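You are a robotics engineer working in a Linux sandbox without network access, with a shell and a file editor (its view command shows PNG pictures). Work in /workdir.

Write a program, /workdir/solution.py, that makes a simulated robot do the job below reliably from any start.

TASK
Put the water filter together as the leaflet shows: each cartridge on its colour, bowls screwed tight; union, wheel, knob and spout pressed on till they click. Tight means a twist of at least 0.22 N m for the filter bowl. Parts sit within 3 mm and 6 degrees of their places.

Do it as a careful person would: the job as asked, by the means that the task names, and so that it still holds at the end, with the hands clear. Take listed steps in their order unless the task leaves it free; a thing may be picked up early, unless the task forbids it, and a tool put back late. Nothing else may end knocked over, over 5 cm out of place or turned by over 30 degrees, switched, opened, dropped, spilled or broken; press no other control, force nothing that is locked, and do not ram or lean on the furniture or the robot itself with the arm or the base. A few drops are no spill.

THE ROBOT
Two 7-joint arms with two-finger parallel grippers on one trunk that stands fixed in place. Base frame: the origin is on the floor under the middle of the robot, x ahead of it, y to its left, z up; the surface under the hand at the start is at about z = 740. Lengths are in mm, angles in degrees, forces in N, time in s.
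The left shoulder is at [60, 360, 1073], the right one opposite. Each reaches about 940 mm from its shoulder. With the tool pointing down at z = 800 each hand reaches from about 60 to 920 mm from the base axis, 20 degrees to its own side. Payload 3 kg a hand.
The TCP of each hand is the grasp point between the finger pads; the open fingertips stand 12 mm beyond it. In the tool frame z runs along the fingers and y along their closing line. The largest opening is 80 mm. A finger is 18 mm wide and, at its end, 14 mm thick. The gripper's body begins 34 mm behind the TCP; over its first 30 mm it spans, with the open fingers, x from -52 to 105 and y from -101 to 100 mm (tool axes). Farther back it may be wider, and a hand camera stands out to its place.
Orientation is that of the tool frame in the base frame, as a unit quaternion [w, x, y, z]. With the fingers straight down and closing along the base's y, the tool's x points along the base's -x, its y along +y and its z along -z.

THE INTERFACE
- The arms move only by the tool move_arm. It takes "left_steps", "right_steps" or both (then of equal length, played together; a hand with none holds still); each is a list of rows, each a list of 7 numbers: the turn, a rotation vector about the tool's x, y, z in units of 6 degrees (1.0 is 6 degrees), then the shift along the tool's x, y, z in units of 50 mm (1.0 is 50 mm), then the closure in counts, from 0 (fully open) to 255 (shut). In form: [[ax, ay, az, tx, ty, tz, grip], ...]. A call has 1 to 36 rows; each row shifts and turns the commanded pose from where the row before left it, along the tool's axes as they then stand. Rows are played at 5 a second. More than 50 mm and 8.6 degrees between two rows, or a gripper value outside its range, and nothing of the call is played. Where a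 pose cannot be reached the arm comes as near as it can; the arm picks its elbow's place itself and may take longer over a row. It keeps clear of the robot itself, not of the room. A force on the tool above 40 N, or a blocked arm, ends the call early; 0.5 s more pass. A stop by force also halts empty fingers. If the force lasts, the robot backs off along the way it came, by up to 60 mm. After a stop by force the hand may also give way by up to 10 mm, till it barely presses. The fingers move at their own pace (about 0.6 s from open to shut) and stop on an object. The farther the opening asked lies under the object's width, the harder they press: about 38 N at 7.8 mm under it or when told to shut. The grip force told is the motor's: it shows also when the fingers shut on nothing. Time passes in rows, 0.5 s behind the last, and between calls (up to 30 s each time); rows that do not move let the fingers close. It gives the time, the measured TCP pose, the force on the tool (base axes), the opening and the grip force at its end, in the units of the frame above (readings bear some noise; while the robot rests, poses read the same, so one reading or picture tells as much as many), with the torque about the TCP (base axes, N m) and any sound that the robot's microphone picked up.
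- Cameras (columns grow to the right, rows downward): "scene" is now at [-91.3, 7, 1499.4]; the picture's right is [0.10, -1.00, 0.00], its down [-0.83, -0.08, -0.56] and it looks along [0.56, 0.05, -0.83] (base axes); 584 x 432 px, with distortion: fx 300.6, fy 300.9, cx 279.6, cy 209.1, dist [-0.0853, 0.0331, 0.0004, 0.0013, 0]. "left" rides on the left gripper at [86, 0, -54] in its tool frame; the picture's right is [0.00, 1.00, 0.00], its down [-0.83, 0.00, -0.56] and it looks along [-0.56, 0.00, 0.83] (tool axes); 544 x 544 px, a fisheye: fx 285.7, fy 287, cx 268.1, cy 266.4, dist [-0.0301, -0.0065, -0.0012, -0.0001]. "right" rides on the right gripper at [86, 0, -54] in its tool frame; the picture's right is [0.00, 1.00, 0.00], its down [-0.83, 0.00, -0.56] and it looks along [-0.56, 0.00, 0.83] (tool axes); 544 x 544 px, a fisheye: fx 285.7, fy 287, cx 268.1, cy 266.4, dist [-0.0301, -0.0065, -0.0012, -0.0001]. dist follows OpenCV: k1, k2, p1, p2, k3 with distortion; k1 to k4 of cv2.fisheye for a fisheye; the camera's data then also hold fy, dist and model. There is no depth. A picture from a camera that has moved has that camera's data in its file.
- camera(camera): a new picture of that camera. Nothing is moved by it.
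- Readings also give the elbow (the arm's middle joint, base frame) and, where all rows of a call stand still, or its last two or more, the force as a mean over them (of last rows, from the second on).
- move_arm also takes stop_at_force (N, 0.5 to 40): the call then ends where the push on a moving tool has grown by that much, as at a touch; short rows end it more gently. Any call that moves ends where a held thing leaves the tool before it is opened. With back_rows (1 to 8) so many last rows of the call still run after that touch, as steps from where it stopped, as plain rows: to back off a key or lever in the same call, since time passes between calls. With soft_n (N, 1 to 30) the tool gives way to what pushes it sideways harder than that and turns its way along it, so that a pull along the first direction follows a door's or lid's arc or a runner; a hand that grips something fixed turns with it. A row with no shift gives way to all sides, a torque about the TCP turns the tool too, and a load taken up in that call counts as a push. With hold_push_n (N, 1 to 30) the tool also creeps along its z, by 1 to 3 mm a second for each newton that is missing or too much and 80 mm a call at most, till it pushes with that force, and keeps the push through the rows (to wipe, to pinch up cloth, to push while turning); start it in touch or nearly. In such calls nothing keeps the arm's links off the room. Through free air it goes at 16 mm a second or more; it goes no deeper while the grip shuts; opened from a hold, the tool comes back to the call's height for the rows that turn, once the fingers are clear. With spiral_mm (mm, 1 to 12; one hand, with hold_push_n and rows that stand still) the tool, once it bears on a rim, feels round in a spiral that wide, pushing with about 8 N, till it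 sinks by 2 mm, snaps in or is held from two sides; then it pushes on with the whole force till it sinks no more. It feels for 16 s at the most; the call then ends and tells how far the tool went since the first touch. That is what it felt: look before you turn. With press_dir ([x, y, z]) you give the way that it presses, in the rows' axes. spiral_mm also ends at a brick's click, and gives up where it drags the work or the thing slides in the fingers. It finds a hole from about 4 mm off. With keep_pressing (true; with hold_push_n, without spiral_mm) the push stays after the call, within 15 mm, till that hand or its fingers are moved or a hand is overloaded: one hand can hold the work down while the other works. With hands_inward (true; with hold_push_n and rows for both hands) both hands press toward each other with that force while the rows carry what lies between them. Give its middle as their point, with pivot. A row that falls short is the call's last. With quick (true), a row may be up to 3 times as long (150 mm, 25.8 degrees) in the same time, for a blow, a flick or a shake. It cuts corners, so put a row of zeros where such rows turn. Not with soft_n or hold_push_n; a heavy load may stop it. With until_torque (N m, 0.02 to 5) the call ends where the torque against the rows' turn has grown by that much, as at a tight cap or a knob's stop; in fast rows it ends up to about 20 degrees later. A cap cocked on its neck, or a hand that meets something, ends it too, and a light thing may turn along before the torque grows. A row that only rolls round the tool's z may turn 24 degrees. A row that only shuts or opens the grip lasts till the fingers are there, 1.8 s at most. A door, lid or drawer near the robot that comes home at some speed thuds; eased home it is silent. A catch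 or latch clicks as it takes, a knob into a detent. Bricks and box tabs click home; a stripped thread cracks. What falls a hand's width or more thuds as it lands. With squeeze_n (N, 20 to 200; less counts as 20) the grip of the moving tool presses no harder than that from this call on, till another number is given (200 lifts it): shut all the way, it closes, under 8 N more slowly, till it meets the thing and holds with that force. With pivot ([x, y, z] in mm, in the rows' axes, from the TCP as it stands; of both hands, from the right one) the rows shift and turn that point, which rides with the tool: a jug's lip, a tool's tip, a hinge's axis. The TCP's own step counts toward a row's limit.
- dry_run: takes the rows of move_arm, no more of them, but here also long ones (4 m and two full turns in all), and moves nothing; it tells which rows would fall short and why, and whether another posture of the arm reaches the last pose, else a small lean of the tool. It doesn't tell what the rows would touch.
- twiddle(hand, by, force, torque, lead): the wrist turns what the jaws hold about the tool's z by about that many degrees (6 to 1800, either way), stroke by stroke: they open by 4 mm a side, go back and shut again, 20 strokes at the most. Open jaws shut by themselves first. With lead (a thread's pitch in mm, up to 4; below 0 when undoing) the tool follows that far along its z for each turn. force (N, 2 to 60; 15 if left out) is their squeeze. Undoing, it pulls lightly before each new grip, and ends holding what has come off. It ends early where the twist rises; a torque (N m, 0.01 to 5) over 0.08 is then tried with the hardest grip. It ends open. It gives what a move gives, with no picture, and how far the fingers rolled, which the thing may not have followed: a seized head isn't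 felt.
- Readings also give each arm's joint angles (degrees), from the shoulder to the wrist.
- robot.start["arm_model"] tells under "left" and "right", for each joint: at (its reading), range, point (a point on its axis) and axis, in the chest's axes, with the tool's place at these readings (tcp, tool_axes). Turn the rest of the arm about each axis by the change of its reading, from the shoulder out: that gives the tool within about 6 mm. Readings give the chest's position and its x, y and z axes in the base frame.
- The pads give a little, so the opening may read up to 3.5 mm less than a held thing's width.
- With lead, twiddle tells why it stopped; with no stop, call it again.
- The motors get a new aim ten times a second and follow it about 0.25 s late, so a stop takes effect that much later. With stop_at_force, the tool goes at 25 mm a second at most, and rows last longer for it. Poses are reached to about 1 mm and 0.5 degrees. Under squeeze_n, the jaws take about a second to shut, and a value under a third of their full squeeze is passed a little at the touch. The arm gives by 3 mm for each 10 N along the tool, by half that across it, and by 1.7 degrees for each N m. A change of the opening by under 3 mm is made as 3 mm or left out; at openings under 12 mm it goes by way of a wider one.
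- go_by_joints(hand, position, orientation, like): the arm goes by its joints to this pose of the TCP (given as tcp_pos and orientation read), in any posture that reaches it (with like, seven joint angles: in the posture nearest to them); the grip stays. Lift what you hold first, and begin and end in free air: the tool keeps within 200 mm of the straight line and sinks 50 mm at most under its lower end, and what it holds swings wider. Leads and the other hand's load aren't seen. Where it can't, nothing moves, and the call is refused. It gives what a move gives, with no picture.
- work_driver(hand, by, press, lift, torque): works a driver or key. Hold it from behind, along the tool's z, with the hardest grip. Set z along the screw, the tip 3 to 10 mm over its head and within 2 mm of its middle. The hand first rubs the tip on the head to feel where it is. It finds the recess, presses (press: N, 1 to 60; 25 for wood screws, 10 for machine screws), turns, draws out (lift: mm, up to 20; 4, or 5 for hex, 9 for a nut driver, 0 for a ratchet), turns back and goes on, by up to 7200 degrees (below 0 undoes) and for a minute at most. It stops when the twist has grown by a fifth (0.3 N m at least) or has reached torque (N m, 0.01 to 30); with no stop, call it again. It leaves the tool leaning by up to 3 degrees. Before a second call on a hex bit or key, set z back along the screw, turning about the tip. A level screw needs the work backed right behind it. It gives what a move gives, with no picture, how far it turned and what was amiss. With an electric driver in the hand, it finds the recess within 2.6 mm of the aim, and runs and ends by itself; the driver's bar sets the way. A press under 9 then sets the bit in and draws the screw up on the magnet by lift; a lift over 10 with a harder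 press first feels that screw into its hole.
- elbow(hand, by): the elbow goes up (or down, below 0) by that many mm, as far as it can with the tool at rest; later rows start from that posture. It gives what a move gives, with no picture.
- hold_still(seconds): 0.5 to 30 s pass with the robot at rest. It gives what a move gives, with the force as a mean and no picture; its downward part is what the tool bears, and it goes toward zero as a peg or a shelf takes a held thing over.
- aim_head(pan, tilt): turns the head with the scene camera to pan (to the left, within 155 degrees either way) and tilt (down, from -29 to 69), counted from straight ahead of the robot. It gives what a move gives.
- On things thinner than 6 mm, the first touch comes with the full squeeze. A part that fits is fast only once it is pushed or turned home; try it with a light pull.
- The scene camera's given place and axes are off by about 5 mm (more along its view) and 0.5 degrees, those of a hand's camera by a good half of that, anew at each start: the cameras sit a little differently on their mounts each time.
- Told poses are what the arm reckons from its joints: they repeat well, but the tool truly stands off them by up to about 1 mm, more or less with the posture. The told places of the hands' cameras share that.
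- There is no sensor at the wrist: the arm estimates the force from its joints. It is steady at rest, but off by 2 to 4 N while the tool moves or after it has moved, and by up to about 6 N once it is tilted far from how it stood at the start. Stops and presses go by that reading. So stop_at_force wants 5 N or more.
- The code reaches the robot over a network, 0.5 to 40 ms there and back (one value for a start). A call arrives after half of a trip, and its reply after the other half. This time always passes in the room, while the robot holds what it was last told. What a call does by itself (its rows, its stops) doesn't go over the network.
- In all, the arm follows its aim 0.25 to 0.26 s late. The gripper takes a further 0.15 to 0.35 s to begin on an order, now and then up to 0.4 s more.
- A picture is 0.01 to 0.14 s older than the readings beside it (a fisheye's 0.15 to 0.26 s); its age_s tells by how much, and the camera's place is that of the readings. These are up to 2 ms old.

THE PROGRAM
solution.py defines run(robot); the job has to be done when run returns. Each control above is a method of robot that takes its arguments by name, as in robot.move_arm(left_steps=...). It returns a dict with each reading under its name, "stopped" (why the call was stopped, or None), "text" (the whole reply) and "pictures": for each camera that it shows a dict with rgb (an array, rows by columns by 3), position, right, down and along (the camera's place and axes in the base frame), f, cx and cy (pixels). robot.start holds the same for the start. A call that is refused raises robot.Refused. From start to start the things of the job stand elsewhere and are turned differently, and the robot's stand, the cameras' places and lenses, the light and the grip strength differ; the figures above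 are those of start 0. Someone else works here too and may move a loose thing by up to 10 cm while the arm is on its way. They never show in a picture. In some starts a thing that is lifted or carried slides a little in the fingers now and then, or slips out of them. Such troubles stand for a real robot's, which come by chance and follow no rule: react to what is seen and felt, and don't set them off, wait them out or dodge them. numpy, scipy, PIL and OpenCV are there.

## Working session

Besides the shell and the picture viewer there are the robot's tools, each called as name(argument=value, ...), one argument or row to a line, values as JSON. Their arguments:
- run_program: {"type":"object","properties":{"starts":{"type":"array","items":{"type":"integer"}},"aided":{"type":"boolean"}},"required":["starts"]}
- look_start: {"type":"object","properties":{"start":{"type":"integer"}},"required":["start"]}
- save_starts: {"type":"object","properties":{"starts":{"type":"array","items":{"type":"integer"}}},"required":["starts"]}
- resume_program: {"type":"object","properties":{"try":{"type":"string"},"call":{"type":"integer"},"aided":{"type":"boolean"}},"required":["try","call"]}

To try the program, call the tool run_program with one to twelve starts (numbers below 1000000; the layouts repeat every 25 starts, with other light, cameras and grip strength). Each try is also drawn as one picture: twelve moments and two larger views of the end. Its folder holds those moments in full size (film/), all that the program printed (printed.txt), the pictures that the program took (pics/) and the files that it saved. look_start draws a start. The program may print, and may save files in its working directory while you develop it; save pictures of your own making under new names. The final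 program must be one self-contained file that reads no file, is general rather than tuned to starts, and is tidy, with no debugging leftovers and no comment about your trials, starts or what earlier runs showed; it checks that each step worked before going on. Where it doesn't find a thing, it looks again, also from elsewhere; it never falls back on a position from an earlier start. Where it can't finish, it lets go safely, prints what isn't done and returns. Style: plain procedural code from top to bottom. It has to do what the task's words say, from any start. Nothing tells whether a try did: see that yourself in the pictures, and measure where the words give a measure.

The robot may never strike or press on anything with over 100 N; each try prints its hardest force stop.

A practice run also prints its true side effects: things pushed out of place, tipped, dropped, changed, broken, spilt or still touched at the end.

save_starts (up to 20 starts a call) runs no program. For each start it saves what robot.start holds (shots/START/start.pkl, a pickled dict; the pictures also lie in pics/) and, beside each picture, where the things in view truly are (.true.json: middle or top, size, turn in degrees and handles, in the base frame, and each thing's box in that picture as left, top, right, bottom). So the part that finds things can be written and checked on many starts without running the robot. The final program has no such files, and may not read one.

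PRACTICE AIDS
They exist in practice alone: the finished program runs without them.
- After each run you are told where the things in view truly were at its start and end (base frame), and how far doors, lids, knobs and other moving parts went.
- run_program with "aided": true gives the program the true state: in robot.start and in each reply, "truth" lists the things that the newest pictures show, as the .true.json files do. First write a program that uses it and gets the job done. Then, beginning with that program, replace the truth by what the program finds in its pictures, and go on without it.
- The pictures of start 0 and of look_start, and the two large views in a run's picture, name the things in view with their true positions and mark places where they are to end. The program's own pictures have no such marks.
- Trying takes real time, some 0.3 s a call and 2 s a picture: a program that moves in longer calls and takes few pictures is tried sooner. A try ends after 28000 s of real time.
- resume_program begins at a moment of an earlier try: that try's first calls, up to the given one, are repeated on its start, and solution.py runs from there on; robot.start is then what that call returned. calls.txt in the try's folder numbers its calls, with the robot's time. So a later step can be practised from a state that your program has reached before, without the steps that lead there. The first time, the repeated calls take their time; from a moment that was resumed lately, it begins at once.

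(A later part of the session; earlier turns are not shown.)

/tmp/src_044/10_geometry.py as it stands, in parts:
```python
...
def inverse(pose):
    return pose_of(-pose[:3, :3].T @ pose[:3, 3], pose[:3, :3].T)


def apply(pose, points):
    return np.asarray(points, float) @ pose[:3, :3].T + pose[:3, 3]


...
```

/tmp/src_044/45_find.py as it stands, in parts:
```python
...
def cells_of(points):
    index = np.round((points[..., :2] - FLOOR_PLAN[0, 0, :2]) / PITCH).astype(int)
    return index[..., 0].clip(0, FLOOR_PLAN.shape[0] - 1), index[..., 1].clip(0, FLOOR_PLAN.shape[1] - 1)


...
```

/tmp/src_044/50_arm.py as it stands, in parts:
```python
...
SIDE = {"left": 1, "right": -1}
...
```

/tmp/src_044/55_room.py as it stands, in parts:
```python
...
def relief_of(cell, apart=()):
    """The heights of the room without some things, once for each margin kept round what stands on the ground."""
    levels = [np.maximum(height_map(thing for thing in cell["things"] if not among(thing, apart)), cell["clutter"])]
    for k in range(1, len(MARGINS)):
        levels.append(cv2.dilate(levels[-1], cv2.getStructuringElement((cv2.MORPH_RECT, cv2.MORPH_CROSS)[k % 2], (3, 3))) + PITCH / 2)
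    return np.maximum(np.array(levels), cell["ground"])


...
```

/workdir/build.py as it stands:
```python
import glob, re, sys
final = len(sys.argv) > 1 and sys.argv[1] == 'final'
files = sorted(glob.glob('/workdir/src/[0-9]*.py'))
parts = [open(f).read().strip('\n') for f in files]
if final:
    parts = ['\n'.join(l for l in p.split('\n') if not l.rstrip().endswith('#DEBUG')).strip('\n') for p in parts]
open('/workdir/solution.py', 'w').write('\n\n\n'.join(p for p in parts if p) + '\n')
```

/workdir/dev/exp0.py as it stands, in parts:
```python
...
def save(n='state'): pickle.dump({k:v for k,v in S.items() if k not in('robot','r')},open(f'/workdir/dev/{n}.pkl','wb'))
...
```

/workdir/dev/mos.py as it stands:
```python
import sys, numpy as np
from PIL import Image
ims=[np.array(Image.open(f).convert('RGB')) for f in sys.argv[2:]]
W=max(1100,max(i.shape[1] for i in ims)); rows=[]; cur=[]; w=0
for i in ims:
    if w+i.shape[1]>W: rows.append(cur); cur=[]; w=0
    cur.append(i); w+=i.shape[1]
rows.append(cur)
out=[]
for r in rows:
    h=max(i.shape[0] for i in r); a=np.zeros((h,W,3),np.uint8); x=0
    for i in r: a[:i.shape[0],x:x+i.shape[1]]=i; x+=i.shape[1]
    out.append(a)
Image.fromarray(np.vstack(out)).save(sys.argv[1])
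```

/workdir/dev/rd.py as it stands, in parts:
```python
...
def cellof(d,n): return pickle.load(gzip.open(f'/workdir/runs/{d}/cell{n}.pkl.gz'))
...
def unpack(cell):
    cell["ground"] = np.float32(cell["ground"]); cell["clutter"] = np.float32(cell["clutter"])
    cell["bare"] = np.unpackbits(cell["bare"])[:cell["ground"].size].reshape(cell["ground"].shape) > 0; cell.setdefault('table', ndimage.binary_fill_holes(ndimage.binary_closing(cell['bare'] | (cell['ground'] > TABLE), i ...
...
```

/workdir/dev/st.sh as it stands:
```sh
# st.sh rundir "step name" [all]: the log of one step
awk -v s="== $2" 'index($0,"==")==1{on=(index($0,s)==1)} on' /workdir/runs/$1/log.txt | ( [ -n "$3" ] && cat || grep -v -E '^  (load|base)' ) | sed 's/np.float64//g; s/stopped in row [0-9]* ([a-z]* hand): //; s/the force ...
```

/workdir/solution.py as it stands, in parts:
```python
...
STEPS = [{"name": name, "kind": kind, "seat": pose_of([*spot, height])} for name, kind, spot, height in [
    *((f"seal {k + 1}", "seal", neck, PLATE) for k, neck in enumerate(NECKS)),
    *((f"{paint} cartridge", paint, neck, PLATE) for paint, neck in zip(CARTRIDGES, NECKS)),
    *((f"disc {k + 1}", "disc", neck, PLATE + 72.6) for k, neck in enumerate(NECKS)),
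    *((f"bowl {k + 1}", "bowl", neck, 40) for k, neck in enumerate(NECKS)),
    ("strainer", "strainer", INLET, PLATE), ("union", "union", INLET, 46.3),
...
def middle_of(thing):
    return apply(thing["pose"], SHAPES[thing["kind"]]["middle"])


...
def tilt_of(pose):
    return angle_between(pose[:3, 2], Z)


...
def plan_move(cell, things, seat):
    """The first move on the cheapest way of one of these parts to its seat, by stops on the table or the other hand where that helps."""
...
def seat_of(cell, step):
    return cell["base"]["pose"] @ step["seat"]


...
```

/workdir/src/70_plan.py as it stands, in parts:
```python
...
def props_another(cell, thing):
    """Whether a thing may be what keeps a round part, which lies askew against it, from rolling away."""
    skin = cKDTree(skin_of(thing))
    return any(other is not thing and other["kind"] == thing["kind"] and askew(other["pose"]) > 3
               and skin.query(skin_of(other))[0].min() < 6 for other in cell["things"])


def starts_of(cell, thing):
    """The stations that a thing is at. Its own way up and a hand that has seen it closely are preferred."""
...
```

```bash
cd /workdir; python - <<'E'
d={s:{f"seal {k}":"offset" for k in (1,2,3)} for s in (87,97,78,81,83)}
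open('spoil.txt','w').write(repr(d))
E
python build.py; python -m pyflakes solution.py 2>/dev/null | head; cd dev; python t_plan.py ../runs/044_start62; python - <<'E'
from rd import *
cell=unpack(cellof('044_start62',9))
for t in cell['things']:
    if t['kind']=='bowl': print(middle_of(t).round(), round(tilt_of(t['pose'])), props_another(cell,t))
B=[t for t in cell['things'] if t['kind']=='bowl']
m=plan_move(cell,B,seat_of(cell,STEPS[9])); print(middle_of(m['thing']).round(), m['cost'])
E
```

```text
044_start62 48 cream cartridge: l15 L60 t0, r2 L0 | black cartridge: l14 L60 t0, l2 L0 | disc 3: r38 L20 | bowl 1: r15 L50 t0, r2 L0 | bowl 2: r38 L90 t90, r13 L40 t0, l2 L0 | bowl 3: r14 L50 t0, r2 L0 | union: l19 L20 t0, r8 L10 | wheel: r9 L20 | knob: r11 L35
[ 432. -380.  776.] 90 True
[ 420. -474.  774.] 84 False
[ 548. -473.  775.] 100 False
[ 548. -473.  775.] 14.630940595672886
```

```bash
cd /workdir; for s in "disc 3" "disc 2"; do sh dev/st.sh 044_start62 "$s" | head -4; done; cd dev; python - <<'E'
from rd import *
cell=unpack(cellof('044_start62','S1'))
for t in cell['things']:
    if t['kind']=='disc': print(middle_of(t).round(), round(tilt_of(t['pose'])), props_another(cell,t))
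E
```

```text
== disc 3 call 467
inspect right disc r0.53 d0.7 t36/37
disc 3 right cost 38.2 lean 20.0 seat t 864.2 1038
 pregrasp r0.45 d0.8 t36/37 moved [ 0.1 -0.2 0.2] paint 0.6 0.6
== disc 2 call 436
inspect left disc r0.45 d0.6 t34/36
disc 2 left cost 3.3 lean 0.0 seat t 775.4 931
 pregrasp r0.47 d0.7 t35/36 moved [-0.1 0. 0.1] paint 0.8 0.8
[280. 153. 752.] 35 False
[400. 312. 760.] 36 False
[573. 280. 760.] 1 False
```

run_program(
  starts=[87,97,78,81,83],
  aided=true,
)

```text
start 87: the program ran to its end; ended at 4808 s after 2862 calls; force stops 3, the hardest at 67 N; side effects: none; picture: runs/045_start87/film.png
truly, at the start (base frame, mm): filter base middle [327.0, -40.0, 770.0], turned -78.0 degrees; bowl seal middle [380.0, 213.0, 758.0], turned -90.0 degrees; sediment cartridge middle [305.0, 466.0, 758.0], turned 8.0 degrees; centring disc middle [402.0, 312.0, 759.0], turned 5.0 degrees; bowl seal middle [465.0, 213.0, 758.0], turned -90.0 degrees; carbon cartridge middle [663.0, 387.0, 758.0], turned 95.0 degrees; centring disc middle [281.0, 152.0, 752.0], turned -20.0 degrees; bowl seal middle [550.0, 213.0, 758.0], turned -90.0 degrees; mineral cartridge middle [522.0, 390.0, 790.0], turned 15.0 degrees; centring disc middle [575.0, 280.0, 759.0], turned -172.0 degrees; inlet strainer middle [343.0, 156.0, 756.0], turned -69.0 degrees; filter bowl middle [548.0, -473.0, 775.0], turned -135.0 degrees; filter bowl middle [420.0, -474.0, 775.0], turned -164.0 degrees; filter bowl middle [432.0, -381.0, 776.0], turned -171.0 degrees; hose union middle [276.0, 243.0, 764.0], turned 48.0 degrees; month wheel middle [358.0, -335.0, 756.0], turned -80.0 degrees
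truly, at the end (base frame, mm): filter base middle [321.0, -45.0, 770.0], turned -76.0 degrees; sediment cartridge middle [328.0, 51.0, 817.0], turned 45.0 degrees; centring disc middle [351.0, -38.0, 859.0], turned -54.0 degrees; bowl seal middle [351.0, -38.0, 777.0], turned 28.0 degrees; carbon cartridge middle [351.0, -38.0, 817.0], turned 179.0 degrees; centring disc middle [374.0, -126.0, 859.0], turned -43.0 degrees; bowl seal middle [373.0, -128.0, 777.0], turned -44.0 degrees; mineral cartridge middle [373.0, -127.0, 817.0], turned 0.0 degrees; filter bowl middle [328.0, 51.0, 838.0], turned -121.0 degrees; filter bowl middle [350.0, -38.0, 837.0], turned 114.0 degrees; filter bowl middle [373.0, -127.0, 837.0], turned -3.0 degrees; hose union middle [248.0, 73.0, 802.0], turned -76.0 degrees; month wheel middle [269.0, -11.0, 790.0], turned 87.0 degrees; flow knob middle [292.0, -100.0, 793.0], turned -98.0 degrees; swan spout middle [284.0, -184.0, 846.0], turned -74.0 degrees; wooden knob middle [308.0, 665.0, 767.0], turned -90.0 degrees
The filter is assembled.

start 97: the program ran to its end; ended at 1080 s after 648 calls; force stops 1, the hardest at 40 N; side effects: none; picture: runs/045_start97/film.png
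truly, at the start (base frame, mm): filter base middle [582.0, -8.0, 770.0], turned 1.0 degrees; bowl seal middle [545.0, 268.0, 758.0], turned -90.0 degrees; sediment cartridge middle [602.0, 437.0, 790.0], turned -120.0 degrees; centring disc middle [475.0, 324.0, 759.0], turned -65.0 degrees; bowl seal middle [630.0, 268.0, 758.0], turned -90.0 degrees; carbon cartridge middle [750.0, 420.0, 790.0], turned 8.0 degrees; centring disc middle [646.0, 367.0, 759.0], turned 152.0 degrees; bowl seal middle [715.0, 269.0, 758.0], turned -90.0 degrees; mineral cartridge middle [466.0, 457.0, 790.0], turned -126.0 degrees; centring disc middle [715.0, 347.0, 760.0], turned -90.0 degrees; inlet strainer middle [409.0, 284.0, 756.0], turned 13.0 degrees; filter bowl middle [528.0, -162.0, 769.0], turned 1.0 degrees; filter bowl middle [581.0, -434.0, 776.0], turned 33.0 degrees; filter bowl middle [527.0, -270.0, 777.0], turned 31.0 degrees; hose union middle [460.0, 389.0, 764.0], turned 163.0 degrees; month wheel middle [703.0, -357.0, 756.0], turned 145.0 degrees
truly, at the end (base frame, mm): filter base middle [584.0, -4.0, 770.0], turned 2.0 degrees; bowl seal middle [675.0, 29.0, 778.0], turned -42.0 degrees; sediment cartridge middle [492.0, 22.0, 817.0], turned 137.0 degrees; centring disc middle [584.0, 26.0, 859.0], turned 0.0 degrees; bowl seal middle [491.0, 22.0, 777.0], turned -102.0 degrees; carbon cartridge middle [583.0, 26.0, 817.0], turned -33.0 degrees; centring disc middle [651.0, 373.0, 759.0], turned 154.0 degrees; bowl seal middle [583.0, 25.0, 777.0], turned -87.0 degrees; mineral cartridge middle [675.0, 29.0, 817.0], turned -78.0 degrees; centring disc middle [492.0, 21.0, 859.0], turned 170.0 degrees; inlet strainer middle [409.0, 284.0, 756.0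], turned 13.0 degrees; filter bowl middle [528.0, -162.0, 769.0], turned 1.0 degrees; filter bowl middle [581.0, -434.0, 776.0], turned 33.0 degrees; filter bowl middle [527.0, -270.0, 777.0], turned 31.0 degrees; hose union middle [465.0, 390.0, 764.0], turned 165.0 degrees; month wheel middle [703.0, -357.0, 756.0], turned 145.0 degrees
Not done: disc 3, bowl 1, bowl 2, bowl 3, strainer, union, wheel, knob, spout

start 78: the program ran to its end; ended at 5840 s after 3630 calls; force stops 0; side effects: none; picture: runs/045_start78/film.png
truly, at the start (base frame, mm): filter base middle [530.0, 81.0, 770.0], turned 160.0 degrees; bowl seal middle [467.0, 307.0, 758.0], turned -88.0 degrees; sediment cartridge middle [536.0, 490.0, 790.0], turned 15.0 degrees; centring disc middle [479.0, 408.0, 759.0], turned -14.0 degrees; bowl seal middle [552.0, 310.0, 758.0], turned -88.0 degrees; carbon cartridge middle [568.0, 561.0, 759.0], turned 4.0 degrees; centring disc middle [560.0, 406.0, 759.0], turned 96.0 degrees; bowl seal middle [637.0, 314.0, 758.0], turned -88.0 degrees; mineral cartridge middle [444.0, 480.0, 790.0], turned -125.0 degrees; centring disc middle [707.0, 511.0, 751.0], turned 108.0 degrees; inlet strainer middle [483.0, 238.0, 747.0], turned 7.0 degrees; filter bowl middle [632.0, -150.0, 776.0], turned 173.0 degrees; filter bowl middle [661.0, -361.0, 776.0], turned -150.0 degrees; filter bowl middle [564.0, -294.0, 777.0], turned 112.0 degrees; hose union middle [370.0, 432.0, 764.0], turned 170.0 degrees; month wheel middle [413.0, -154.0, 756.0], turned -58.0 degrees
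truly, at the end (base frame, mm): filter base middle [530.0, 77.0, 770.0], turned 160.0 degrees; bowl seal middle [433.0, 80.0, 777.0], turned -169.0 degrees; sediment cartridge middle [607.0, 17.0, 817.0], turned -19.0 degrees; centring disc middle [520.0, 49.0, 859.0], turned -92.0 degrees; bowl seal middle [520.0, 49.0, 777.0], turned 13.0 degrees; carbon cartridge middle [520.0, 49.0, 817.0], turned -5.0 degrees; centring disc middle [434.0, 80.0, 859.0], turned 99.0 degrees; bowl seal middle [607.0, 18.0, 777.0], turned -106.0 degrees; mineral cartridge middle [434.0, 81.0, 817.0], turned 83.0 degrees; centring disc middle [607.0, 18.0, 859.0], turned 133.0 degrees; inlet strainer middle [683.0, 108.0, 756.0], turned -81.0 degrees; filter bowl middle [520.0, 49.0, 837.0], turned -128.0 degrees; filter bowl middle [607.0, 18.0, 837.0], turned -37.0 degrees; filter bowl middle [434.0, 80.0, 837.0], turned 61.0 degrees; hose union middle [378.0, 436.0, 764.0], turned 169.0 degrees; month wheel middle [413.0, -154.0, 756.0], turned -58.0 degrees
Not done: strainer, union, wheel, knob, spout

start 81: the program ran to its end; ended at 3157 s after 2105 calls; force stops 7, the hardest at 78 N; side effects: none; picture: runs/045_start81/film.png
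truly, at the start (base frame, mm): filter base middle [542.0, -27.0, 770.0], turned -85.0 degrees; bowl seal middle [423.0, 223.0, 758.0], turned -92.0 degrees; sediment cartridge middle [513.0, 372.0, 790.0], turned -92.0 degrees; centring disc middle [660.0, 318.0, 751.0], turned -64.0 degrees; bowl seal middle [508.0, 220.0, 758.0], turned -92.0 degrees; carbon cartridge middle [590.0, 347.0, 790.0], turned -162.0 degrees; centring disc middle [450.0, 297.0, 759.0], turned 165.0 degrees; bowl seal middle [593.0, 217.0, 758.0], turned -92.0 degrees; mineral cartridge middle [347.0, 194.0, 790.0], turned 107.0 degrees; centring disc middle [452.0, 382.0, 759.0], turned 21.0 degrees; inlet strainer middle [306.0, 346.0, 747.0], turned -88.0 degrees; filter bowl middle [529.0, -296.0, 777.0], turned 79.0 degrees; filter bowl middle [600.0, -450.0, 776.0], turned -174.0 degrees; filter bowl middle [355.0, -428.0, 777.0], turned 84.0 degrees; hose union middle [322.0, 438.0, 757.0], turned -46.0 degrees; month wheel middle [393.0, -227.0, 756.0], turned 42.0 degrees
truly, at the end (base frame, mm): filter base middle [538.0, -20.0, 770.0], turned -83.0 degrees; bowl seal middle [567.0, -17.0, 783.0], turned -39.0 degrees; sediment cartridge middle [519.0, 370.0, 790.0], turned -91.0 degrees; centring disc middle [660.0, 318.0, 751.0], turned -64.0 degrees; bowl seal middle [568.0, -16.0, 777.0], turned 141.0 degrees; carbon cartridge middle [596.0, 346.0, 790.0], turned -161.0 degrees; centring disc middle [458.0, 294.0, 759.0], turned 168.0 degrees; bowl seal middle [557.0, 75.0, 778.0], turned -79.0 degrees; mineral cartridge middle [356.0, 189.0, 790.0], turned 109.0 degrees; centring disc middle [457.0, 380.0, 759.0], turned 22.0 degrees; inlet strainer middle [306.0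, 346.0, 747.0], turned -88.0 degrees; filter bowl middle [529.0, -296.0, 777.0], turned 79.0 degrees; filter bowl middle [600.0, -450.0, 776.0], turned -174.0 degrees; filter bowl middle [355.0, -428.0, 777.0], turned 84.0 degrees; hose union middle [322.0, 438.0, 757.0], turned -46.0 degrees; month wheel middle [393.0, -227.0, 756.0], turned 42.0 degrees
Not done: seal 2, seal 3, cream cartridge, black cartridge, orange cartridge, disc 1, disc 2, disc 3, bowl 1, bowl 2, bowl 3, strainer, union, wheel, knob, spout

start 83: the program ran to its end; ended at 1976 s after 1397 calls; force stops 1, the hardest at 40 N; side effects: none; picture: runs/045_start83/film.png
truly, at the start (base frame, mm): filter base middle [406.0, 86.0, 770.0], turned 49.0 degrees; bowl seal middle [380.0, 313.0, 758.0], turned -90.0 degrees; sediment cartridge middle [488.0, 573.0, 758.0], turned -179.0 degrees; centring disc middle [389.0, 470.0, 759.0], turned 46.0 degrees; bowl seal middle [465.0, 313.0, 758.0], turned -90.0 degrees; carbon cartridge middle [567.0, 471.0, 790.0], turned -161.0 degrees; centring disc middle [292.0, 337.0, 759.0], turned -150.0 degrees; bowl seal middle [550.0, 313.0, 758.0], turned -90.0 degrees; mineral cartridge middle [281.0, 491.0, 790.0], turned 146.0 degrees; centring disc middle [550.0, 391.0, 760.0], turned -90.0 degrees; inlet strainer middle [612.0, 364.0, 747.0], turned 85.0 degrees; filter bowl middle [454.0, -252.0, 777.0], turned -102.0 degrees; filter bowl middle [572.0, -159.0, 776.0], turned 132.0 degrees; filter bowl middle [460.0, -147.0, 776.0], turned -177.0 degrees; hose union middle [315.0, 421.0, 764.0], turned -52.0 degrees; month wheel middle [278.0, -243.0, 756.0], turned 174.0 degrees
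truly, at the end (base frame, mm): filter base middle [401.0, 89.0, 770.0], turned 47.0 degrees; bowl seal middle [260.0, 26.0, 765.0], turned 54.0 degrees; sediment cartridge middle [488.0, 573.0, 758.0], turned -179.0 degrees; centring disc middle [401.0, 464.0, 759.0], turned 47.0 degrees; bowl seal middle [379.0, 110.0, 777.0], turned -54.0 degrees; carbon cartridge middle [577.0, 470.0, 790.0], turned -161.0 degrees; centring disc middle [286.0, 343.0, 758.0], turned -118.0 degrees; bowl seal middle [316.0, 42.0, 778.0], turned -162.0 degrees; mineral cartridge middle [291.0, 484.0, 790.0], turned 146.0 degrees; centring disc middle [556.0, 391.0, 760.0], turned -87.0 degrees; inlet strainer middle [622.0, 371.0, 747.0], turned 89.0 degrees; filter bowl middle [454.0, -252.0, 777.0], turned -102.0 degrees; filter bowl middle [572.0, -159.0, 776.0], turned 132.0 degrees; filter bowl middle [460.0, -147.0, 776.0], turned -177.0 degrees; hose union middle [325.0, 415.0, 764.0], turned -51.0 degrees; month wheel middle [278.0, -243.0, 756.0], turned 174.0 degrees
Not done: seal 3, cream cartridge, black cartridge, orange cartridge, disc 1, disc 2, disc 3, bowl 1, bowl 2, bowl 3, strainer, union, wheel, knob, spout
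```

```bash
cd /workdir; grep -c CRASH runs/045_*/log.txt; for d in runs/045_*; do echo $d; grep -E "^==|END" $d/log.txt | sed 's/ call /:/; s/== //' | tr '\n' ' ' | cut -c1-420; echo; done
```

```text
runs/045_start78/log.txt:0
runs/045_start81/log.txt:0
runs/045_start83/log.txt:0
runs/045_start87/log.txt:0
runs/045_start97/log.txt:0
runs/045_start78
seal 1:None seal 2:858 seal 3:1111 cream cartridge:1353 black cartridge:1383 orange cartridge:1560 disc 1:1590 disc 2:1620 disc 3:1650 bowl 1:1681 bowl 2:1739 bowl 3:1818 strainer:1896 END ['strainer', 'union', 'wheel', 'knob', 'spout'] 5839.6 7185 

runs/045_start81
seal 1:None seal 2:313 END ['seal 2', 'seal 3', 'cream cartridge', 'black cartridge', 'orange cartridge', 'disc 1', 'disc 2', 'disc 3', 'bowl 1', 'bowl 2', 'bowl 3', 'strainer', 'union', 'wheel', 'knob', 'spout'] 3157.1 4264 

runs/045_start83
seal 1:None seal 2:904 seal 3:1062 END ['seal 3', 'cream cartridge', 'black cartridge', 'orange cartridge', 'disc 1', 'disc 2', 'disc 3', 'bowl 1', 'bowl 2', 'bowl 3', 'strainer', 'union', 'wheel', 'knob', 'spout'] 1976.0 2715 

runs/045_start87
seal 1:None seal 2:1108 seal 3:1683 cream cartridge:2231 black cartridge:2288 orange cartridge:2342 disc 1:2373 disc 2:2403 disc 3:2433 bowl 1:2468 bowl 2:2525 bowl 3:2604 strainer:2663 union:2702 wheel:2754 knob:2790 spout:2825 END [] 4808.3 7792 

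runs/045_start97
seal 1:None seal 2:165 seal 3:201 cream cartridge:294 black cartridge:324 orange cartridge:354 disc 1:384 disc 2:414 disc 3:444 END ['disc 3', 'bowl 1', 'bowl 2', 'bowl 3', 'strainer', 'union', 'wheel', 'knob', 'spout'] 1080.3 1325 
```

```bash
cd /workdir; sh dev/st.sh 045_start97 "disc 3" | cut -c1-170 | head -50
```

```text
== disc 3 call 444
inspect left disc r0.40 d1.4 t35/37
disc 3 left cost 3.4 lean 10.0 seat t 720.0 958
 pregrasp r0.37 d1.2 t36/37 moved [ 0.3 0.1 -0.5] paint 0.1 0.5
inspect left disc r0.43 d1.3 t36/37
disc 3 left cost 3.4 lean 10.0 seat t 737.9 977
 pregrasp r0.39 d1.2 t36/37 moved [ 0.2 -0. -0.3] paint 0.1 0.5
inspect left disc r0.41 d1.4 t36/37
disc 3 left cost 3.4 lean 10.0 seat t 756.0 994
 pregrasp r0.37 d1.2 t36/37 moved [ 0.3 -0.1 -0.4] paint 0.1 0.5
inspect left disc r0.42 d1.6 t36/37
disc 3 left cost 3.4 lean 10.0 seat t 774.1 1012
 pregrasp r0.35 d1.1 t37/37 moved [ 0.2 -0.1 -0.7] paint 0.1 0.5
inspect left disc r0.42 d1.3 t36/37
disc 3 left cost 3.4 lean 10.0 seat t 792.2 1030
 pregrasp r0.37 d0.9 t36/37 moved [ 0.3 -0.3 -0.8] paint 0.1 0.5
inspect left disc r0.41 d1.3 t36/37
disc 3 left cost 3.4 lean 10.0 seat t 810.5 1049
 pregrasp r0.39 d1.0 t36/37 moved [ 0.2 -0.2 -0.4] paint 0.1 0.5
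inspect left disc r0.43 d1.1 t36/37
disc 3 left cost 3.4 lean 10.0 seat t 828.6 1066
 pregrasp r0.39 d1.0 t36/37 moved [ 0.2 -0.2 -0.4] paint 0.1 0.5
inspect left disc r0.41 d1.1 t36/37
disc 3 left cost 3.4 lean 10.0 seat t 846.8 1084
 pregrasp r0.40 d1.0 t36/37 moved [ 0.2 -0. -0.4] paint 0.1 0.5
inspect left disc r0.41 d1.2 t35/37
disc 3 left cost 3.4 lean 10.0 seat t 865.2 1102
 pregrasp r0.36 d0.7 t36/37 moved [ 0.1 -0.1 -0.6] paint 0.1 0.5
inspect left disc r0.42 d1.0 t36/37
disc 3 left cost 3.4 lean 10.0 seat t 883.3 1119
 pregrasp r0.39 d0.9 t36/37 moved [ 0.1 0.1 -0.4] paint 0.1 0.5
inspect left disc r0.44 d1.2 t36/37
disc 3 left cost 3.4 lean 10.0 seat t 901.6 1137
 pregrasp r0.39 d1.1 t36/37 moved [ 0.2 -0.1 -0.4] paint 0.1 0.5
inspect left disc r0.42 d1.2 t36/37
disc 3 left cost 3.4 lean 10.0 seat t 919.9 1154
 pregrasp r0.40 d0.9 t36/37 moved [ 0.2 -0.1 -0.6] paint 0.2 0.5
inspect left disc r0.41 d1.6 t36/37
disc 3 left cost 3.4 lean 10.0 seat t 939.2 1172
 pregrasp r0.33 d0.9 t36/37 moved [ 0.2 -0.4 -0.7] paint 0.1 0.5
inspect left disc r0.43 d1.2 t36/37
disc 3 left cost 3.4 lean 10.0 seat t 957.4 1191
 pregrasp r0.39 d1.1 t35/37 moved [ 0.2 -0.1 -0.4] paint 0.1 0.5
inspect left disc r0.43 d1.2 t35/37
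disc 3 left cost 3.4 lean 10.0 seat t 975.9 1212
 pregrasp r0.37 d1.0 t36/37 moved [ 0.4 -0.4 -0.4] paint 0.1 0.5
inspect left disc r0.41 d1.5 t36/37
disc 3 left cost 3.4 lean 10.0 seat t 994.4 1233
 pregrasp r0.37 d0.9 t36/37 moved [ 0.4 -0.4 -0.7] paint 0.1 0.5
inspect left disc r0.40 d1.2 t35/37
```

```bash
cd /workdir; ls runs/045_start97 | grep disc | sed -n 9,12p; python dev/mos.py /tmp/m.png $(ls runs/045_start97/s*disc.jpg | sed -n 9,12p); sh dev/st.sh 045_start81 "seal 1" | cut -c1-130 | head -70
```

```text
s035_inspect_disc.jpg
s036_pregrasp_disc.jpg
s037_inspect_disc.jpg
s038_pregrasp_disc.jpg
== seal 1 call None
base ['r0.35 d4.1 t0/0 y0 c0.35', 'r0.18 d227.0 t0/0 y3 c0.18']
leaflet ['r0.59 [777, -29, 873] t60 c0.49']
bowl ['r0.50 d1.5 t90/90 c0.50', 'r0.48 d0.9 t90/90 c0.48', 'r0.45 d0.4 t90/90 c0.45', 'r0.27 d97.9 t90/90 c0.27']
orange ['r0.63 d1.7 t0/0 c0.63']
union ['r0.63 d1.1 t44/47 y0 c0.63']
cream ['r0.52 d1.0 t1/0 c0.52']
black ['r0.66 d1.7 t0/0 c0.66', 'r0.06 d142.2 t93/0 c0.06']
seal ['r0.54 d1.0 t0/0 c0.54', 'r0.51 d1.1 t0/0 c0.51', 'r0.50 d1.0 t2/0 c0.50', 'r0.06 d41.5 t16/0 c0.06']
wheel ['r0.55 d2.2 t2/0 c0.55']
knob ['r0.57 [420, -332, 759] t2 c0.57']
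disc ['r0.52 d1.2 t1/0 c0.52', 'r0.44 d0.5 t1/3 c0.44', 'r0.41 d1.6 t1/0 c0.41']
spout ['r0.35 [389, -384, 814] t1 c0.35', 'r0.23 [406, 591, 755] t88 c0.17']
strainer ['r0.54 d3.5 t90/90 c0.54']
surveyed call 123 164.2 285
inspect left seal r0.68 d1.7 t1/0
seal 1 left cost 2.5 lean 0.0 seat t 207.7 319
 pregrasp r0.64 d1.7 t1/0 moved [ 0. -0. -0.] paint 0.9 0.9
 down [-0. 0.6 0.1] None
 shut 3.8 33.5 of 3.9
 watch [ 75 -24 290] 6.3 1.0 0.0
 side [ 0.4 0.6 -0.4] 0.7
SPOIL offset [1. 2.8 0. ]
 insert [ 1.5 2.6 16.3] [3.4, 0.1, 1.7] 0
 work [0.8 0.1 0.1] [-7.6, 3.0, 19.4]
 seen [1.9 0.7 7.8] r0.27 d7.6 t18/33 18.5
 work [ 1.2 1.1 -1. ] [-4.0, 5.6, 19.2]
 seen [-1.1 0.4 8.5] r0.20 d8.7 t16/35 16.1
inspect right seal r0.31 d17.4 t3/35
 refit
 work [ 0.3 1. -2.5] [-6.5, -6.6, 20.7]
 seen [-2.4 1. 9. ] r0.40 d4.8 t24/29 24.3
 work [ 0.3 1. -2.2] [-3.2, -7.0, 19.9]
 seen [-1.9 2.4 9.1] r0.37 d5.4 t23/30 23.2
 work [ 0.6 3.1 12.4] [-2.2, 0.4, 21.6]
 work [ 0.5 2.7 12.4] [0.2, 5.8, 27.7]
 work [ 0.3 2.2 12.6] [-0.2, 10.5, 27.6]
 ! short right [ 0.1 -8.5 -17.6] [-0.4 0.4 -0.2] [563.1 70.1 840.2] [22.1, 39.7, 19.4, 102.3, -18.1, 40.7, -119.5] right joints al
 seen [1.3 0.6 0.4] r0.28 d13.9 t1/30 0.8
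 work [0.5 1.6 7.7] [-7.8, -6.7, 20.0]
 work [1.1 1.2 6. ] [-8.8, -3.4, 27.5]
 work [ 2.5 -0.7 -2.1] [-5.1, -7.6, 27.9]
 ! short right [ -0.1 -2.4 -16.2] [ 1.8 -0.4 0.1] [564.7 65.1 825.7] [31.1, 40.5, 9.9, 100.3, -9.1, 41.6, -65.0] 59.9] right joint
 seen [0.5 1.5 9. ] r0.57 d3.6 t22/23 21.9
 ! move_arm None the force on the tool passed its limit at 78 N (the readings are from after the stop); the commanded pose is now 
 work [ 3.1 0.3 -2.8] [-1.8, 0.2, 4.2]
 seen [0.8 2.3 8.7] r0.54 d3.8 t25/26 24.5
inspect right seal r0.46 d4.5 t23/26
 refit
 ! move_arm None the force on the tool passed its limit at 40 N (the readings are from after the stop); the commanded pose is now 
 work [-0.1 -0.2 17.1] [0.0, 0.9, 1.5]
 work [ 3.3 -1.1 10.2] [-3.0, -12.2, 29.0]
 work [ 2.9 -1.1 9.5] [2.8, -13.0, 29.3]
 ! short right [ 4.4 4.9 -15.1] [ 0.3 0.3 -0. ] [565.8 65.2 837.2] [18.2, 41.6, 24.6, 100.8, -24.1, 43.0, -144.9] tool's z of: [31
 seen [-0.9 -0.1 8.9] r0.58 d2.4 t22/23 21.7
 work [ 0.6 0.1 15.6] [-6.0, -5.6, 21.4]
 work [-0.2 0.2 14.7] [-8.3, -8.8, 27.8]
 work [ 0.5 0.1 -1.6] [-10.5, -10.4, 29.8]
 ! move_arm None the force on the tool passed its limit at 40 N (the readings are from after the stop); the commanded pose is now 
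 seen [ 0.2 0.8 -0.3] r0.69 d1.0 t2/0 2.0
```

View /tmp/m.png

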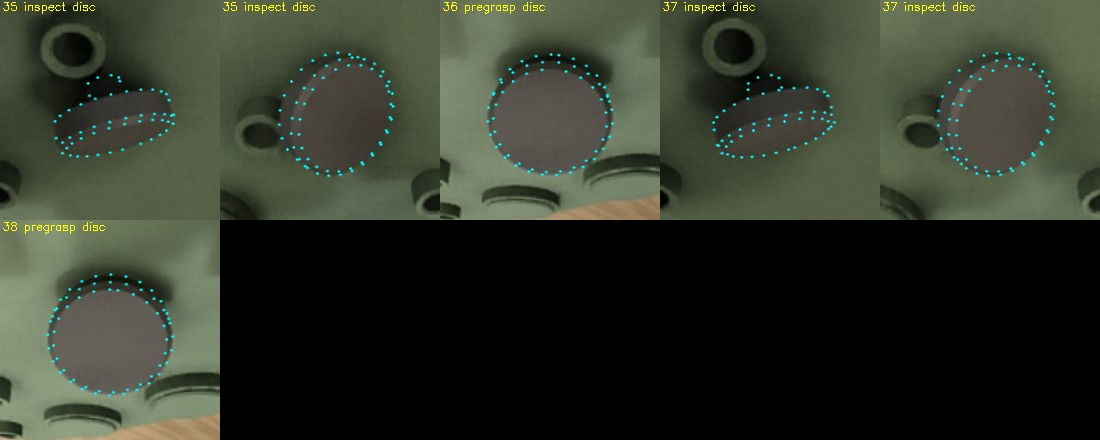

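```bash
cd /workdir; cat > dev/seals.sh <<'E'
for d in "$@"; do for k in 1 2 3; do s=$(sh /workdir/dev/st.sh $(basename $d) "seal $k" | grep -E "insert|work|seen|SPOIL|refit|surveyed|cost|nudge|limit|drag" | sed -E 's/SPOIL offset \[ *([^]]*)\].*/O[\1]/; s/.*limit at ([0-9]*) N.*/!\1/; s/seal [123] ([a-z])[a-z]* cost.*/TAKE/; s/surveyed.*/SURVEY/; s/ insert \[ *[^ ]+ +[^ ]+ +([^]]*)\].*/I\1/; s/ (work|drag) \[ *[^ ]+ +[^ ]+ +([^]]*)\].*/\2/; s/ seen \[ *([^]]*)\] (r[^ ]*) (d[^ ]*) (t[^ ]*).*/(\2 \3 \4)/' | tr '\n' ' ' | sed 's/  */ /g'); echo "$(basename $d | cut -c10-)/$k $s" | cut -c1-${W:-520}; done; done
E
sh dev/seals.sh runs/045_*
```

```text
78/1 SURVEY TAKE O[0.4 -2.4 0. ] I17.8 -0. (r0.36 d5.7 t22/29) 0. (r0.40 d4.9 t22/28) -0. (r0.37 d5.3 t22/29) -0.4 (r0.42 d3.8 t21/27) -0.2 (r0.41 d4.4 t21/26) TAKE SURVEY TAKE I23. I23.6 I23.6 I22.6 SURVEY TAKE I22.2 I21.7 (r0.34 d3.6 t13/26) (r0.41 d3.0 t11/26) (r0.43 d3.0 t12/26) (r0.35 d3.7 t13/26) (r0.37 d3.5 t13/26) refit (r0.53 d4.5 t19/26) (r0.50 d4.4 t19/26) (r0.50 d4.6 t20/26) (r0.48 d4.5 t19/26) (r0.53 d4.4 t20/26) refit (r0.50 d4.6 t17/26) (r0.51 d4.5 t17/26) (r0.46 d4.3 t17/26) (r0.47 d3.2 t23/26) (r0.
78/2 SURVEY SURVEY TAKE TAKE TAKE O[-0.8 -2.1 0. ] I16. 3.6 3.6 3.7 (r0.55 d3.3 t18/15) 1.4 -0.9 (r0.67 d0.9 t1/0) 
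78/3 SURVEY TAKE O[-0.3 -3.2 0. ] I15.6 0.3 (r0.42 d4.1 t27/28) 13.3 -0.4 (r0.32 d4.8 t23/28) -0.1 (r0.37 d5.3 t21/28) -0.5 (r0.32 d4.4 t23/29) -0.3 (r0.31 d5.8 t21/29) TAKE I18. -0.8 (r0.73 d1.7 t2/0) 
81/1 SURVEY TAKE O[1. 2.8 0. ] I16.3 0.1 (r0.27 d7.6 t18/33) -1. (r0.20 d8.7 t16/35) refit -2.5 (r0.40 d4.8 t24/29) -2.2 (r0.37 d5.4 t23/30) 12.4 12.4 12.6 (r0.28 d13.9 t1/30) 7.7 6. -2.1 (r0.57 d3.6 t22/23) !78 -2.8 (r0.54 d3.8 t25/26) refit !40 17.1 10.2 9.5 (r0.58 d2.4 t22/23) 15.6 14.7 -1.6 !40 (r0.69 d1.0 t2/0) 
81/2 TAKE O[1.1 -3.2 0. ] I18.3 0. (r0.35 d4.8 t20/28) 13.5 !48 12.9 -0.3 (r0.38 d3.8 t23/28) -1.5 (r0.40 d4.8 t22/28) 0.4 (r0.36 d4.5 t20/28) 0.7 (r0.37 d4.9 t20/28) TAKE SURVEY TAKE I22.7 I22.9 (r0.43 d13.6 t13/11) (r0.45 d13.4 t15/11) (r0.48 d13.8 t15/11) (r0.46 d13.5 t15/11) (r0.47 d13.2 t15/11) nudge inf None SURVEY refit 22.2 22.1 22.3 (r0.40 d4.1 t3/14) !52 13.5 -0.4 (r0.33 d4.1 t22/28) -1.7 (r0.30 d6.0 t17/30) -2.4 (r0.32 d3.4 t21/27) !40 -0.2 (r0.33 d3.2 t19/27) refit 4.3 -0.8 (r0.29 d3.5 t16/28) -1.7 (r0.
81/3 
83/1 SURVEY TAKE O[-1.6 1.9 0. ] I18.8 -0.1 (r0.32 d5.3 t21/29) -0.1 (r0.49 d4.5 t25/28) -0.9 (r0.38 d4.7 t24/28) -0.7 (r0.36 d6.5 t23/31) -0.1 (r0.35 d6.0 t23/31) TAKE TAKE SURVEY TAKE SURVEY TAKE I25.2 I18.4 (r0.72 d6.9 t12/9) (r0.77 d7.3 t10/9) (r0.83 d7.7 t11/9) (r0.72 d7.2 t11/9) (r0.76 d7.2 t13/9) TAKE refit (r0.46 d5.7 t16/17) (r0.45 d5.8 t12/17) (r0.41 d5.0 t10/17) (r0.45 d5.6 t13/17) (r0.45 d5.5 t12/17) refit (r0.40 d5.8 t19/17) (r0.36 d6.0 t16/17) (r0.37 d6.4 t16/17) (r0.36 d6.2 t15/17) (r0.40 d6.2 t16/17
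83/2 SURVEY TAKE TAKE O[-2.4 1.7 0. ] I16. 3.7 3.9 4. (r0.72 d2.4 t15/16) -0.9 (r0.71 d1.6 t2/0) 
83/3 SURVEY SURVEY SURVEY SURVEY 
87/1 SURVEY TAKE O[-3.7 0.1 0. ] I16.5 1.1 0.5 (r0.61 d3.1 t23/25) -0.3 (r0.53 d3.2 t23/26) -0.7 (r0.46 d4.5 t23/26) -0.5 (r0.38 d3.5 t23/26) 0.2 (r0.34 d5.6 t20/29) refit -1. (r0.24 d5.0 t20/32) refit -1.6 (r0.23 d5.0 t18/32) nudge inf None SURVEY TAKE I22.5 I21.3 3.7 3.7 3.2 (r0.38 d4.7 t21/28) 2.6 2.6 2.4 (r0.38 d5.8 t23/28) 5.2 5.4 5.1 (r0.35 d4.8 t16/27) 5.5 5.4 5.3 (r0.41 d5.5 t20/28) 4.9 4.9 5.1 (r0.42 d4.6 t17/26) nudge inf None SURVEY TAKE !40 I25.5 I25.2 24.1 23.8 23.9 (r0.32 d3.3 t13/19) 14.3 4.9 1.1 (r0
87/2 TAKE TAKE TAKE SURVEY TAKE O[-2.2 1.7 0. ] I15.3 -1.3 (r0.13 d56.8 t7/23) SURVEY TAKE TAKE TAKE TAKE SURVEY TAKE SURVEY TAKE I15. 1.5 -0.5 !40 (r0.69 d0.7 t1/0) 
87/3 SURVEY TAKE !67 SURVEY SURVEY TAKE O[2.9 2.1 0. ] I14.9 10. 0.3 (r0.45 d4.8 t25/28) -1. (r0.40 d6.1 t25/28) 0.1 (r0.44 d5.3 t23/27) 0.4 (r0.32 d5.5 t21/29) 0.2 (r0.38 d6.3 t23/30) TAKE SURVEY TAKE I15.9 11.2 -0.3 (r0.67 d1.9 t1/0) 
97/1 SURVEY TAKE O[2.1 -0.5 0. ] I16. 15.8 !40 15.5 -0.7 (r0.74 d1.3 t1/0) 
97/2 TAKE O[-2.5 0.7 0. ] I16.3 -0.4 (r0.61 d1.2 t1/0) 
97/3 TAKE O[2. 2.2 0. ] I16.5 1.4 1.3 1.3 (r0.48 d3.2 t24/26) -1.4 (r0.38 d3.7 t22/26) 0.2 (r0.54 d3.1 t22/24) 3.4 -0.6 (r0.72 d1.1 t2/0) 
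```

```bash
cd /workdir; python dev/mos.py /tmp/m.png $(ls runs/045_start78/s*seal.jpg | sed -n '3,10p') $(ls runs/045_start83/s*seal.jpg | sed -n '4,10p')
```

```text
(no output)
```

View /tmp/m.png

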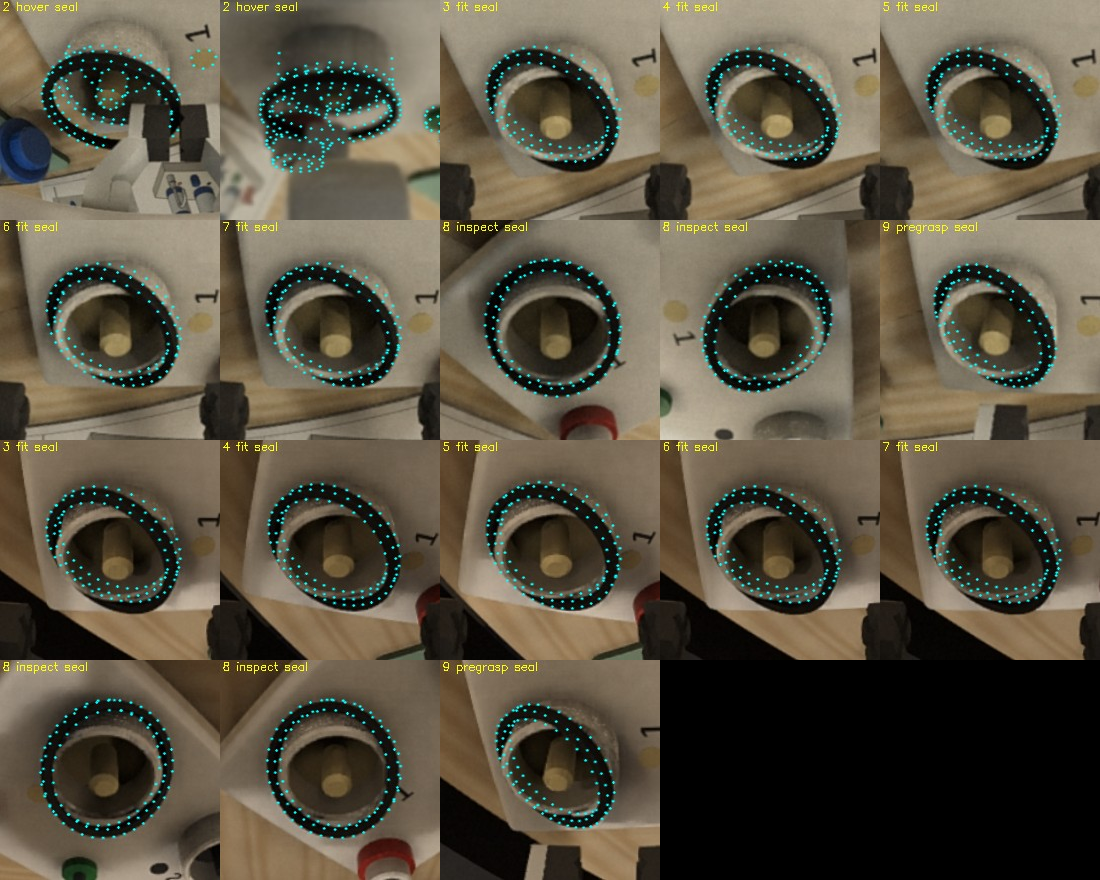

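```bash
cd /workdir; sh dev/st.sh 045_start78 "strainer" | grep -v -E "^(leaflet|union|wheel|knob|spout)" | cut -c1-140 | head -64
```

```text
== strainer call 1896
inspect left strainer r0.46 d0.7 t90/90
strainer left cost 18.5 lean 90.0 [811.6 407.6 746.4] t 3168.7 3962
 pregrasp r0.41 d0.8 t90/90 moved [ 0. -0.1 -0. ] paint 0.7 0.7
 down [0.4 0.2 0. ] None
 shut 12.7 36.0 of 13.4
 put down [-0.3 0.2 0.3] 12.7
inspect left strainer r0.55 d1.4 t90/90
strainer left cost 10.8 lean 45.0 seat t 3206.3 3993
 pregrasp r0.50 d1.7 t90/90 moved [0.3 0.2 0.1] paint 0.8 0.7
 down [0.2 1. 0.2] None
 shut 12.7 36.0 of 13.4
 ! move_arm thud the held thing left the tool; the commanded pose is now the measured one
 regain 0.0
 regain 0.0
 regain 0.0
strainer ['r0.40 d0.9 t0/0 c0.40', 'r0.30 d700.9 t90/0 c0.15']
strainer ['r0.45 d250.8 t99/0 c0.40', 'r0.29 d203.7 t81/0 c0.26']
surveyed call 2026 3324.9 4138
inspect left strainer r0.41 d250.8 t81/0
 nudge inf None
strainer ['r0.40 d1.1 t0/0 c0.40', 'r0.25 d720.4 t90/0 c0.12']
surveyed call 2121 3469.3 4285
inspect left strainer r0.43 d1.1 t0/0
 nudge inf None
strainer ['r0.39 d1.4 t0/0 c0.25', 'r0.38 d341.4 t111/0 c0.18']
strainer ['r0.38 d281.6 t0/0 c0.34', 'r0.34 d161.7 t90/0 c0.31']
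surveyed call 2215 3613.6 4461
inspect left strainer r0.21 d280.2 t0/0
strainer ['r0.43 d1.0 t0/0 c0.28', 'r0.35 d695.5 t69/0 c0.18']
strainer ['r0.34 d263.0 t90/0 c0.31', 'r0.30 d163.4 t10/0 c0.27']
surveyed call 2308 3754.7 4626
inspect left strainer r0.29 d242.3 t18/0
 nudge inf None
strainer ['r0.36 d1.2 t0/0 c0.24', 'r0.28 d600.9 t127/0 c0.17']
strainer ['r0.74 d47.7 t0/0 c0.67', 'r0.38 d271.9 t82/0 c0.34']
surveyed call 2406 3905.9 4804
inspect left strainer r0.54 d46.8 t0/0
 refit
 press [ 0. -0.3 -8.4] [0.9, 1.1, 2.0] 0
strainer ['r0.43 d0.8 t0/0 c0.28', 'r0.26 d687.9 t90/0 c0.13']
strainer ['r0.43 d198.7 t90/0 c0.39', 'r0.33 d54.4 t90/0 c0.30']
surveyed call 2504 4058.3 4995
inspect left strainer r0.39 d201.5 t90/0
 nudge inf None
strainer ['r0.39 d0.7 t0/0 c0.25', 'r0.29 d704.1 t90/0 c0.14']
strainer ['r0.44 d37.3 t90/0 c0.39', 'r0.35 d155.7 t90/0 c0.31']
surveyed call 2598 4210.8 5188
inspect left strainer r0.26 d35.7 t90/0
 nudge inf None
strainer ['r0.36 d0.8 t0/0 c0.24', 'r0.29 d365.7 t90/0 c0.14']
strainer ['r0.36 d277.8 t90/0 c0.33', 'r0.36 d155.4 t90/0 c0.32']
surveyed call 2691 4355.9 5370
inspect left strainer r0.44 d269.4 t90/0
 nudge inf None
strainer ['r0.43 d1.1 t0/0 c0.28', 'r0.33 d699.3 t90/0 c0.17']
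strainer ['r0.40 d153.8 t90/0 c0.36', 'r0.33 d286.1 t0/0 c0.30']
surveyed call 2785 4502.2 5555
inspect right strainer r0.33 d154.5 t90/0
 nudge inf None
strainer ['r0.38 d0.7 t0/0 c0.25', 'r0.34 d717.9 t90/0 c0.17']
strainer ['r0.34 d140.9 t90/0 c0.30', 'r0.30 d158.8 t0/0 c0.27']
surveyed call 2873 4639.1 5728
inspect left strainer r0.26 d142.4 t90/0
```

```bash
cd /workdir/dev; cat planim.py | head -30; cat > /tmp/t.py <<'E'
from rd import *
from PIL import Image
cell=unpack(cellof('045_start78','S%d'%sorted(int(f.split('cellS')[1].split('.')[0]) for f in glob.glob('/workdir/runs/045_start78/cellS*'))[-18]))
import re
fs=sorted(glob.glob('/workdir/runs/045_start78/cellS*'),key=lambda f:int(f.split('cellS')[1].split('.')[0]))
for f in fs:
    c=pickle.load(gzip.open(f))
    if c['calls']==2121: cell=unpack(c); print(f)
th=[t for t in cell['things'] if t['kind']=='strainer'][0]; print(middle_of(th), apply(inverse(cell['base']['pose']),middle_of(th)))
rel=relief_of(cell)[0]; r,c=cells_of(middle_of(th))
im=np.clip((rel[r-110:r+110,c-110:c+110]-735)*2,0,255).astype(np.uint8)[::-1,::-1]
Image.fromarray(cv2.resize(im,(440,440),interpolation=0)).save('/tmp/m.png')
for s in starts_of(cell,th): print(s['gap'],[np.round(s[h].min(1),1).tolist() for h in SIDE])
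print(len(cell['missed']))
E
python - < /tmp/t.py
```

```text
from rd import *
def plan_im(cell,apart=(),box=(180,900,-650,750),sc=0.75):
    r=relief_of(cell,apart)[0]; im=cv2.applyColorMap(np.uint8(np.clip((r-735)*2.2,0,255)),cv2.COLORMAP_TURBO)[...,::-1].copy()
    im[cell['clutter']>0]=(255,0,255); im[~cell['table']&(r<=TABLE)]=(0,0,0)
    im=im[box[0]//2:box[1]//2,(box[2]+900)//2:(box[3]+900)//2][::-1,::-1]
    return cv2.resize(im,None,fx=sc,fy=sc,interpolation=cv2.INTER_AREA)
if __name__=='__main__':
    ims=[plan_im(unpack(cellof('033_start37','Offline')))]+[plan_im(unpack(cellof(f'035_start{s}','S1'))) for s in (38,39,40)]
    mosaic(ims,2,'/tmp/m.png')
/workdir/runs/045_start78/cellS10.pkl.gz
[684.03627656 107.73604562 755.66107251] [-133.51558421  -81.67043678   14.84056111]
14.0 [[inf, inf, inf, inf, inf, inf, inf, inf, inf, inf, inf, inf, inf], [inf, inf, inf, inf, inf, inf, inf, inf, inf, inf, inf, inf, inf]]
7.0 [[inf, inf, inf, inf, inf, inf, inf, inf, inf, inf, inf, inf, inf], [inf, inf, inf, inf, inf, inf, inf, inf, inf, inf, inf, inf, inf]]
14.0 [[inf, inf, inf, inf, inf, inf, inf, inf, inf, inf, inf, inf, inf], [inf, inf, inf, inf, inf, inf, inf, inf, inf, inf, inf, inf, inf]]
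7.0 [[inf, inf, inf, inf, inf, inf, inf, inf, inf, inf, inf, inf, inf], [inf, inf, inf, inf, inf, inf, inf, inf, inf, inf, inf, inf, inf]]
5
```

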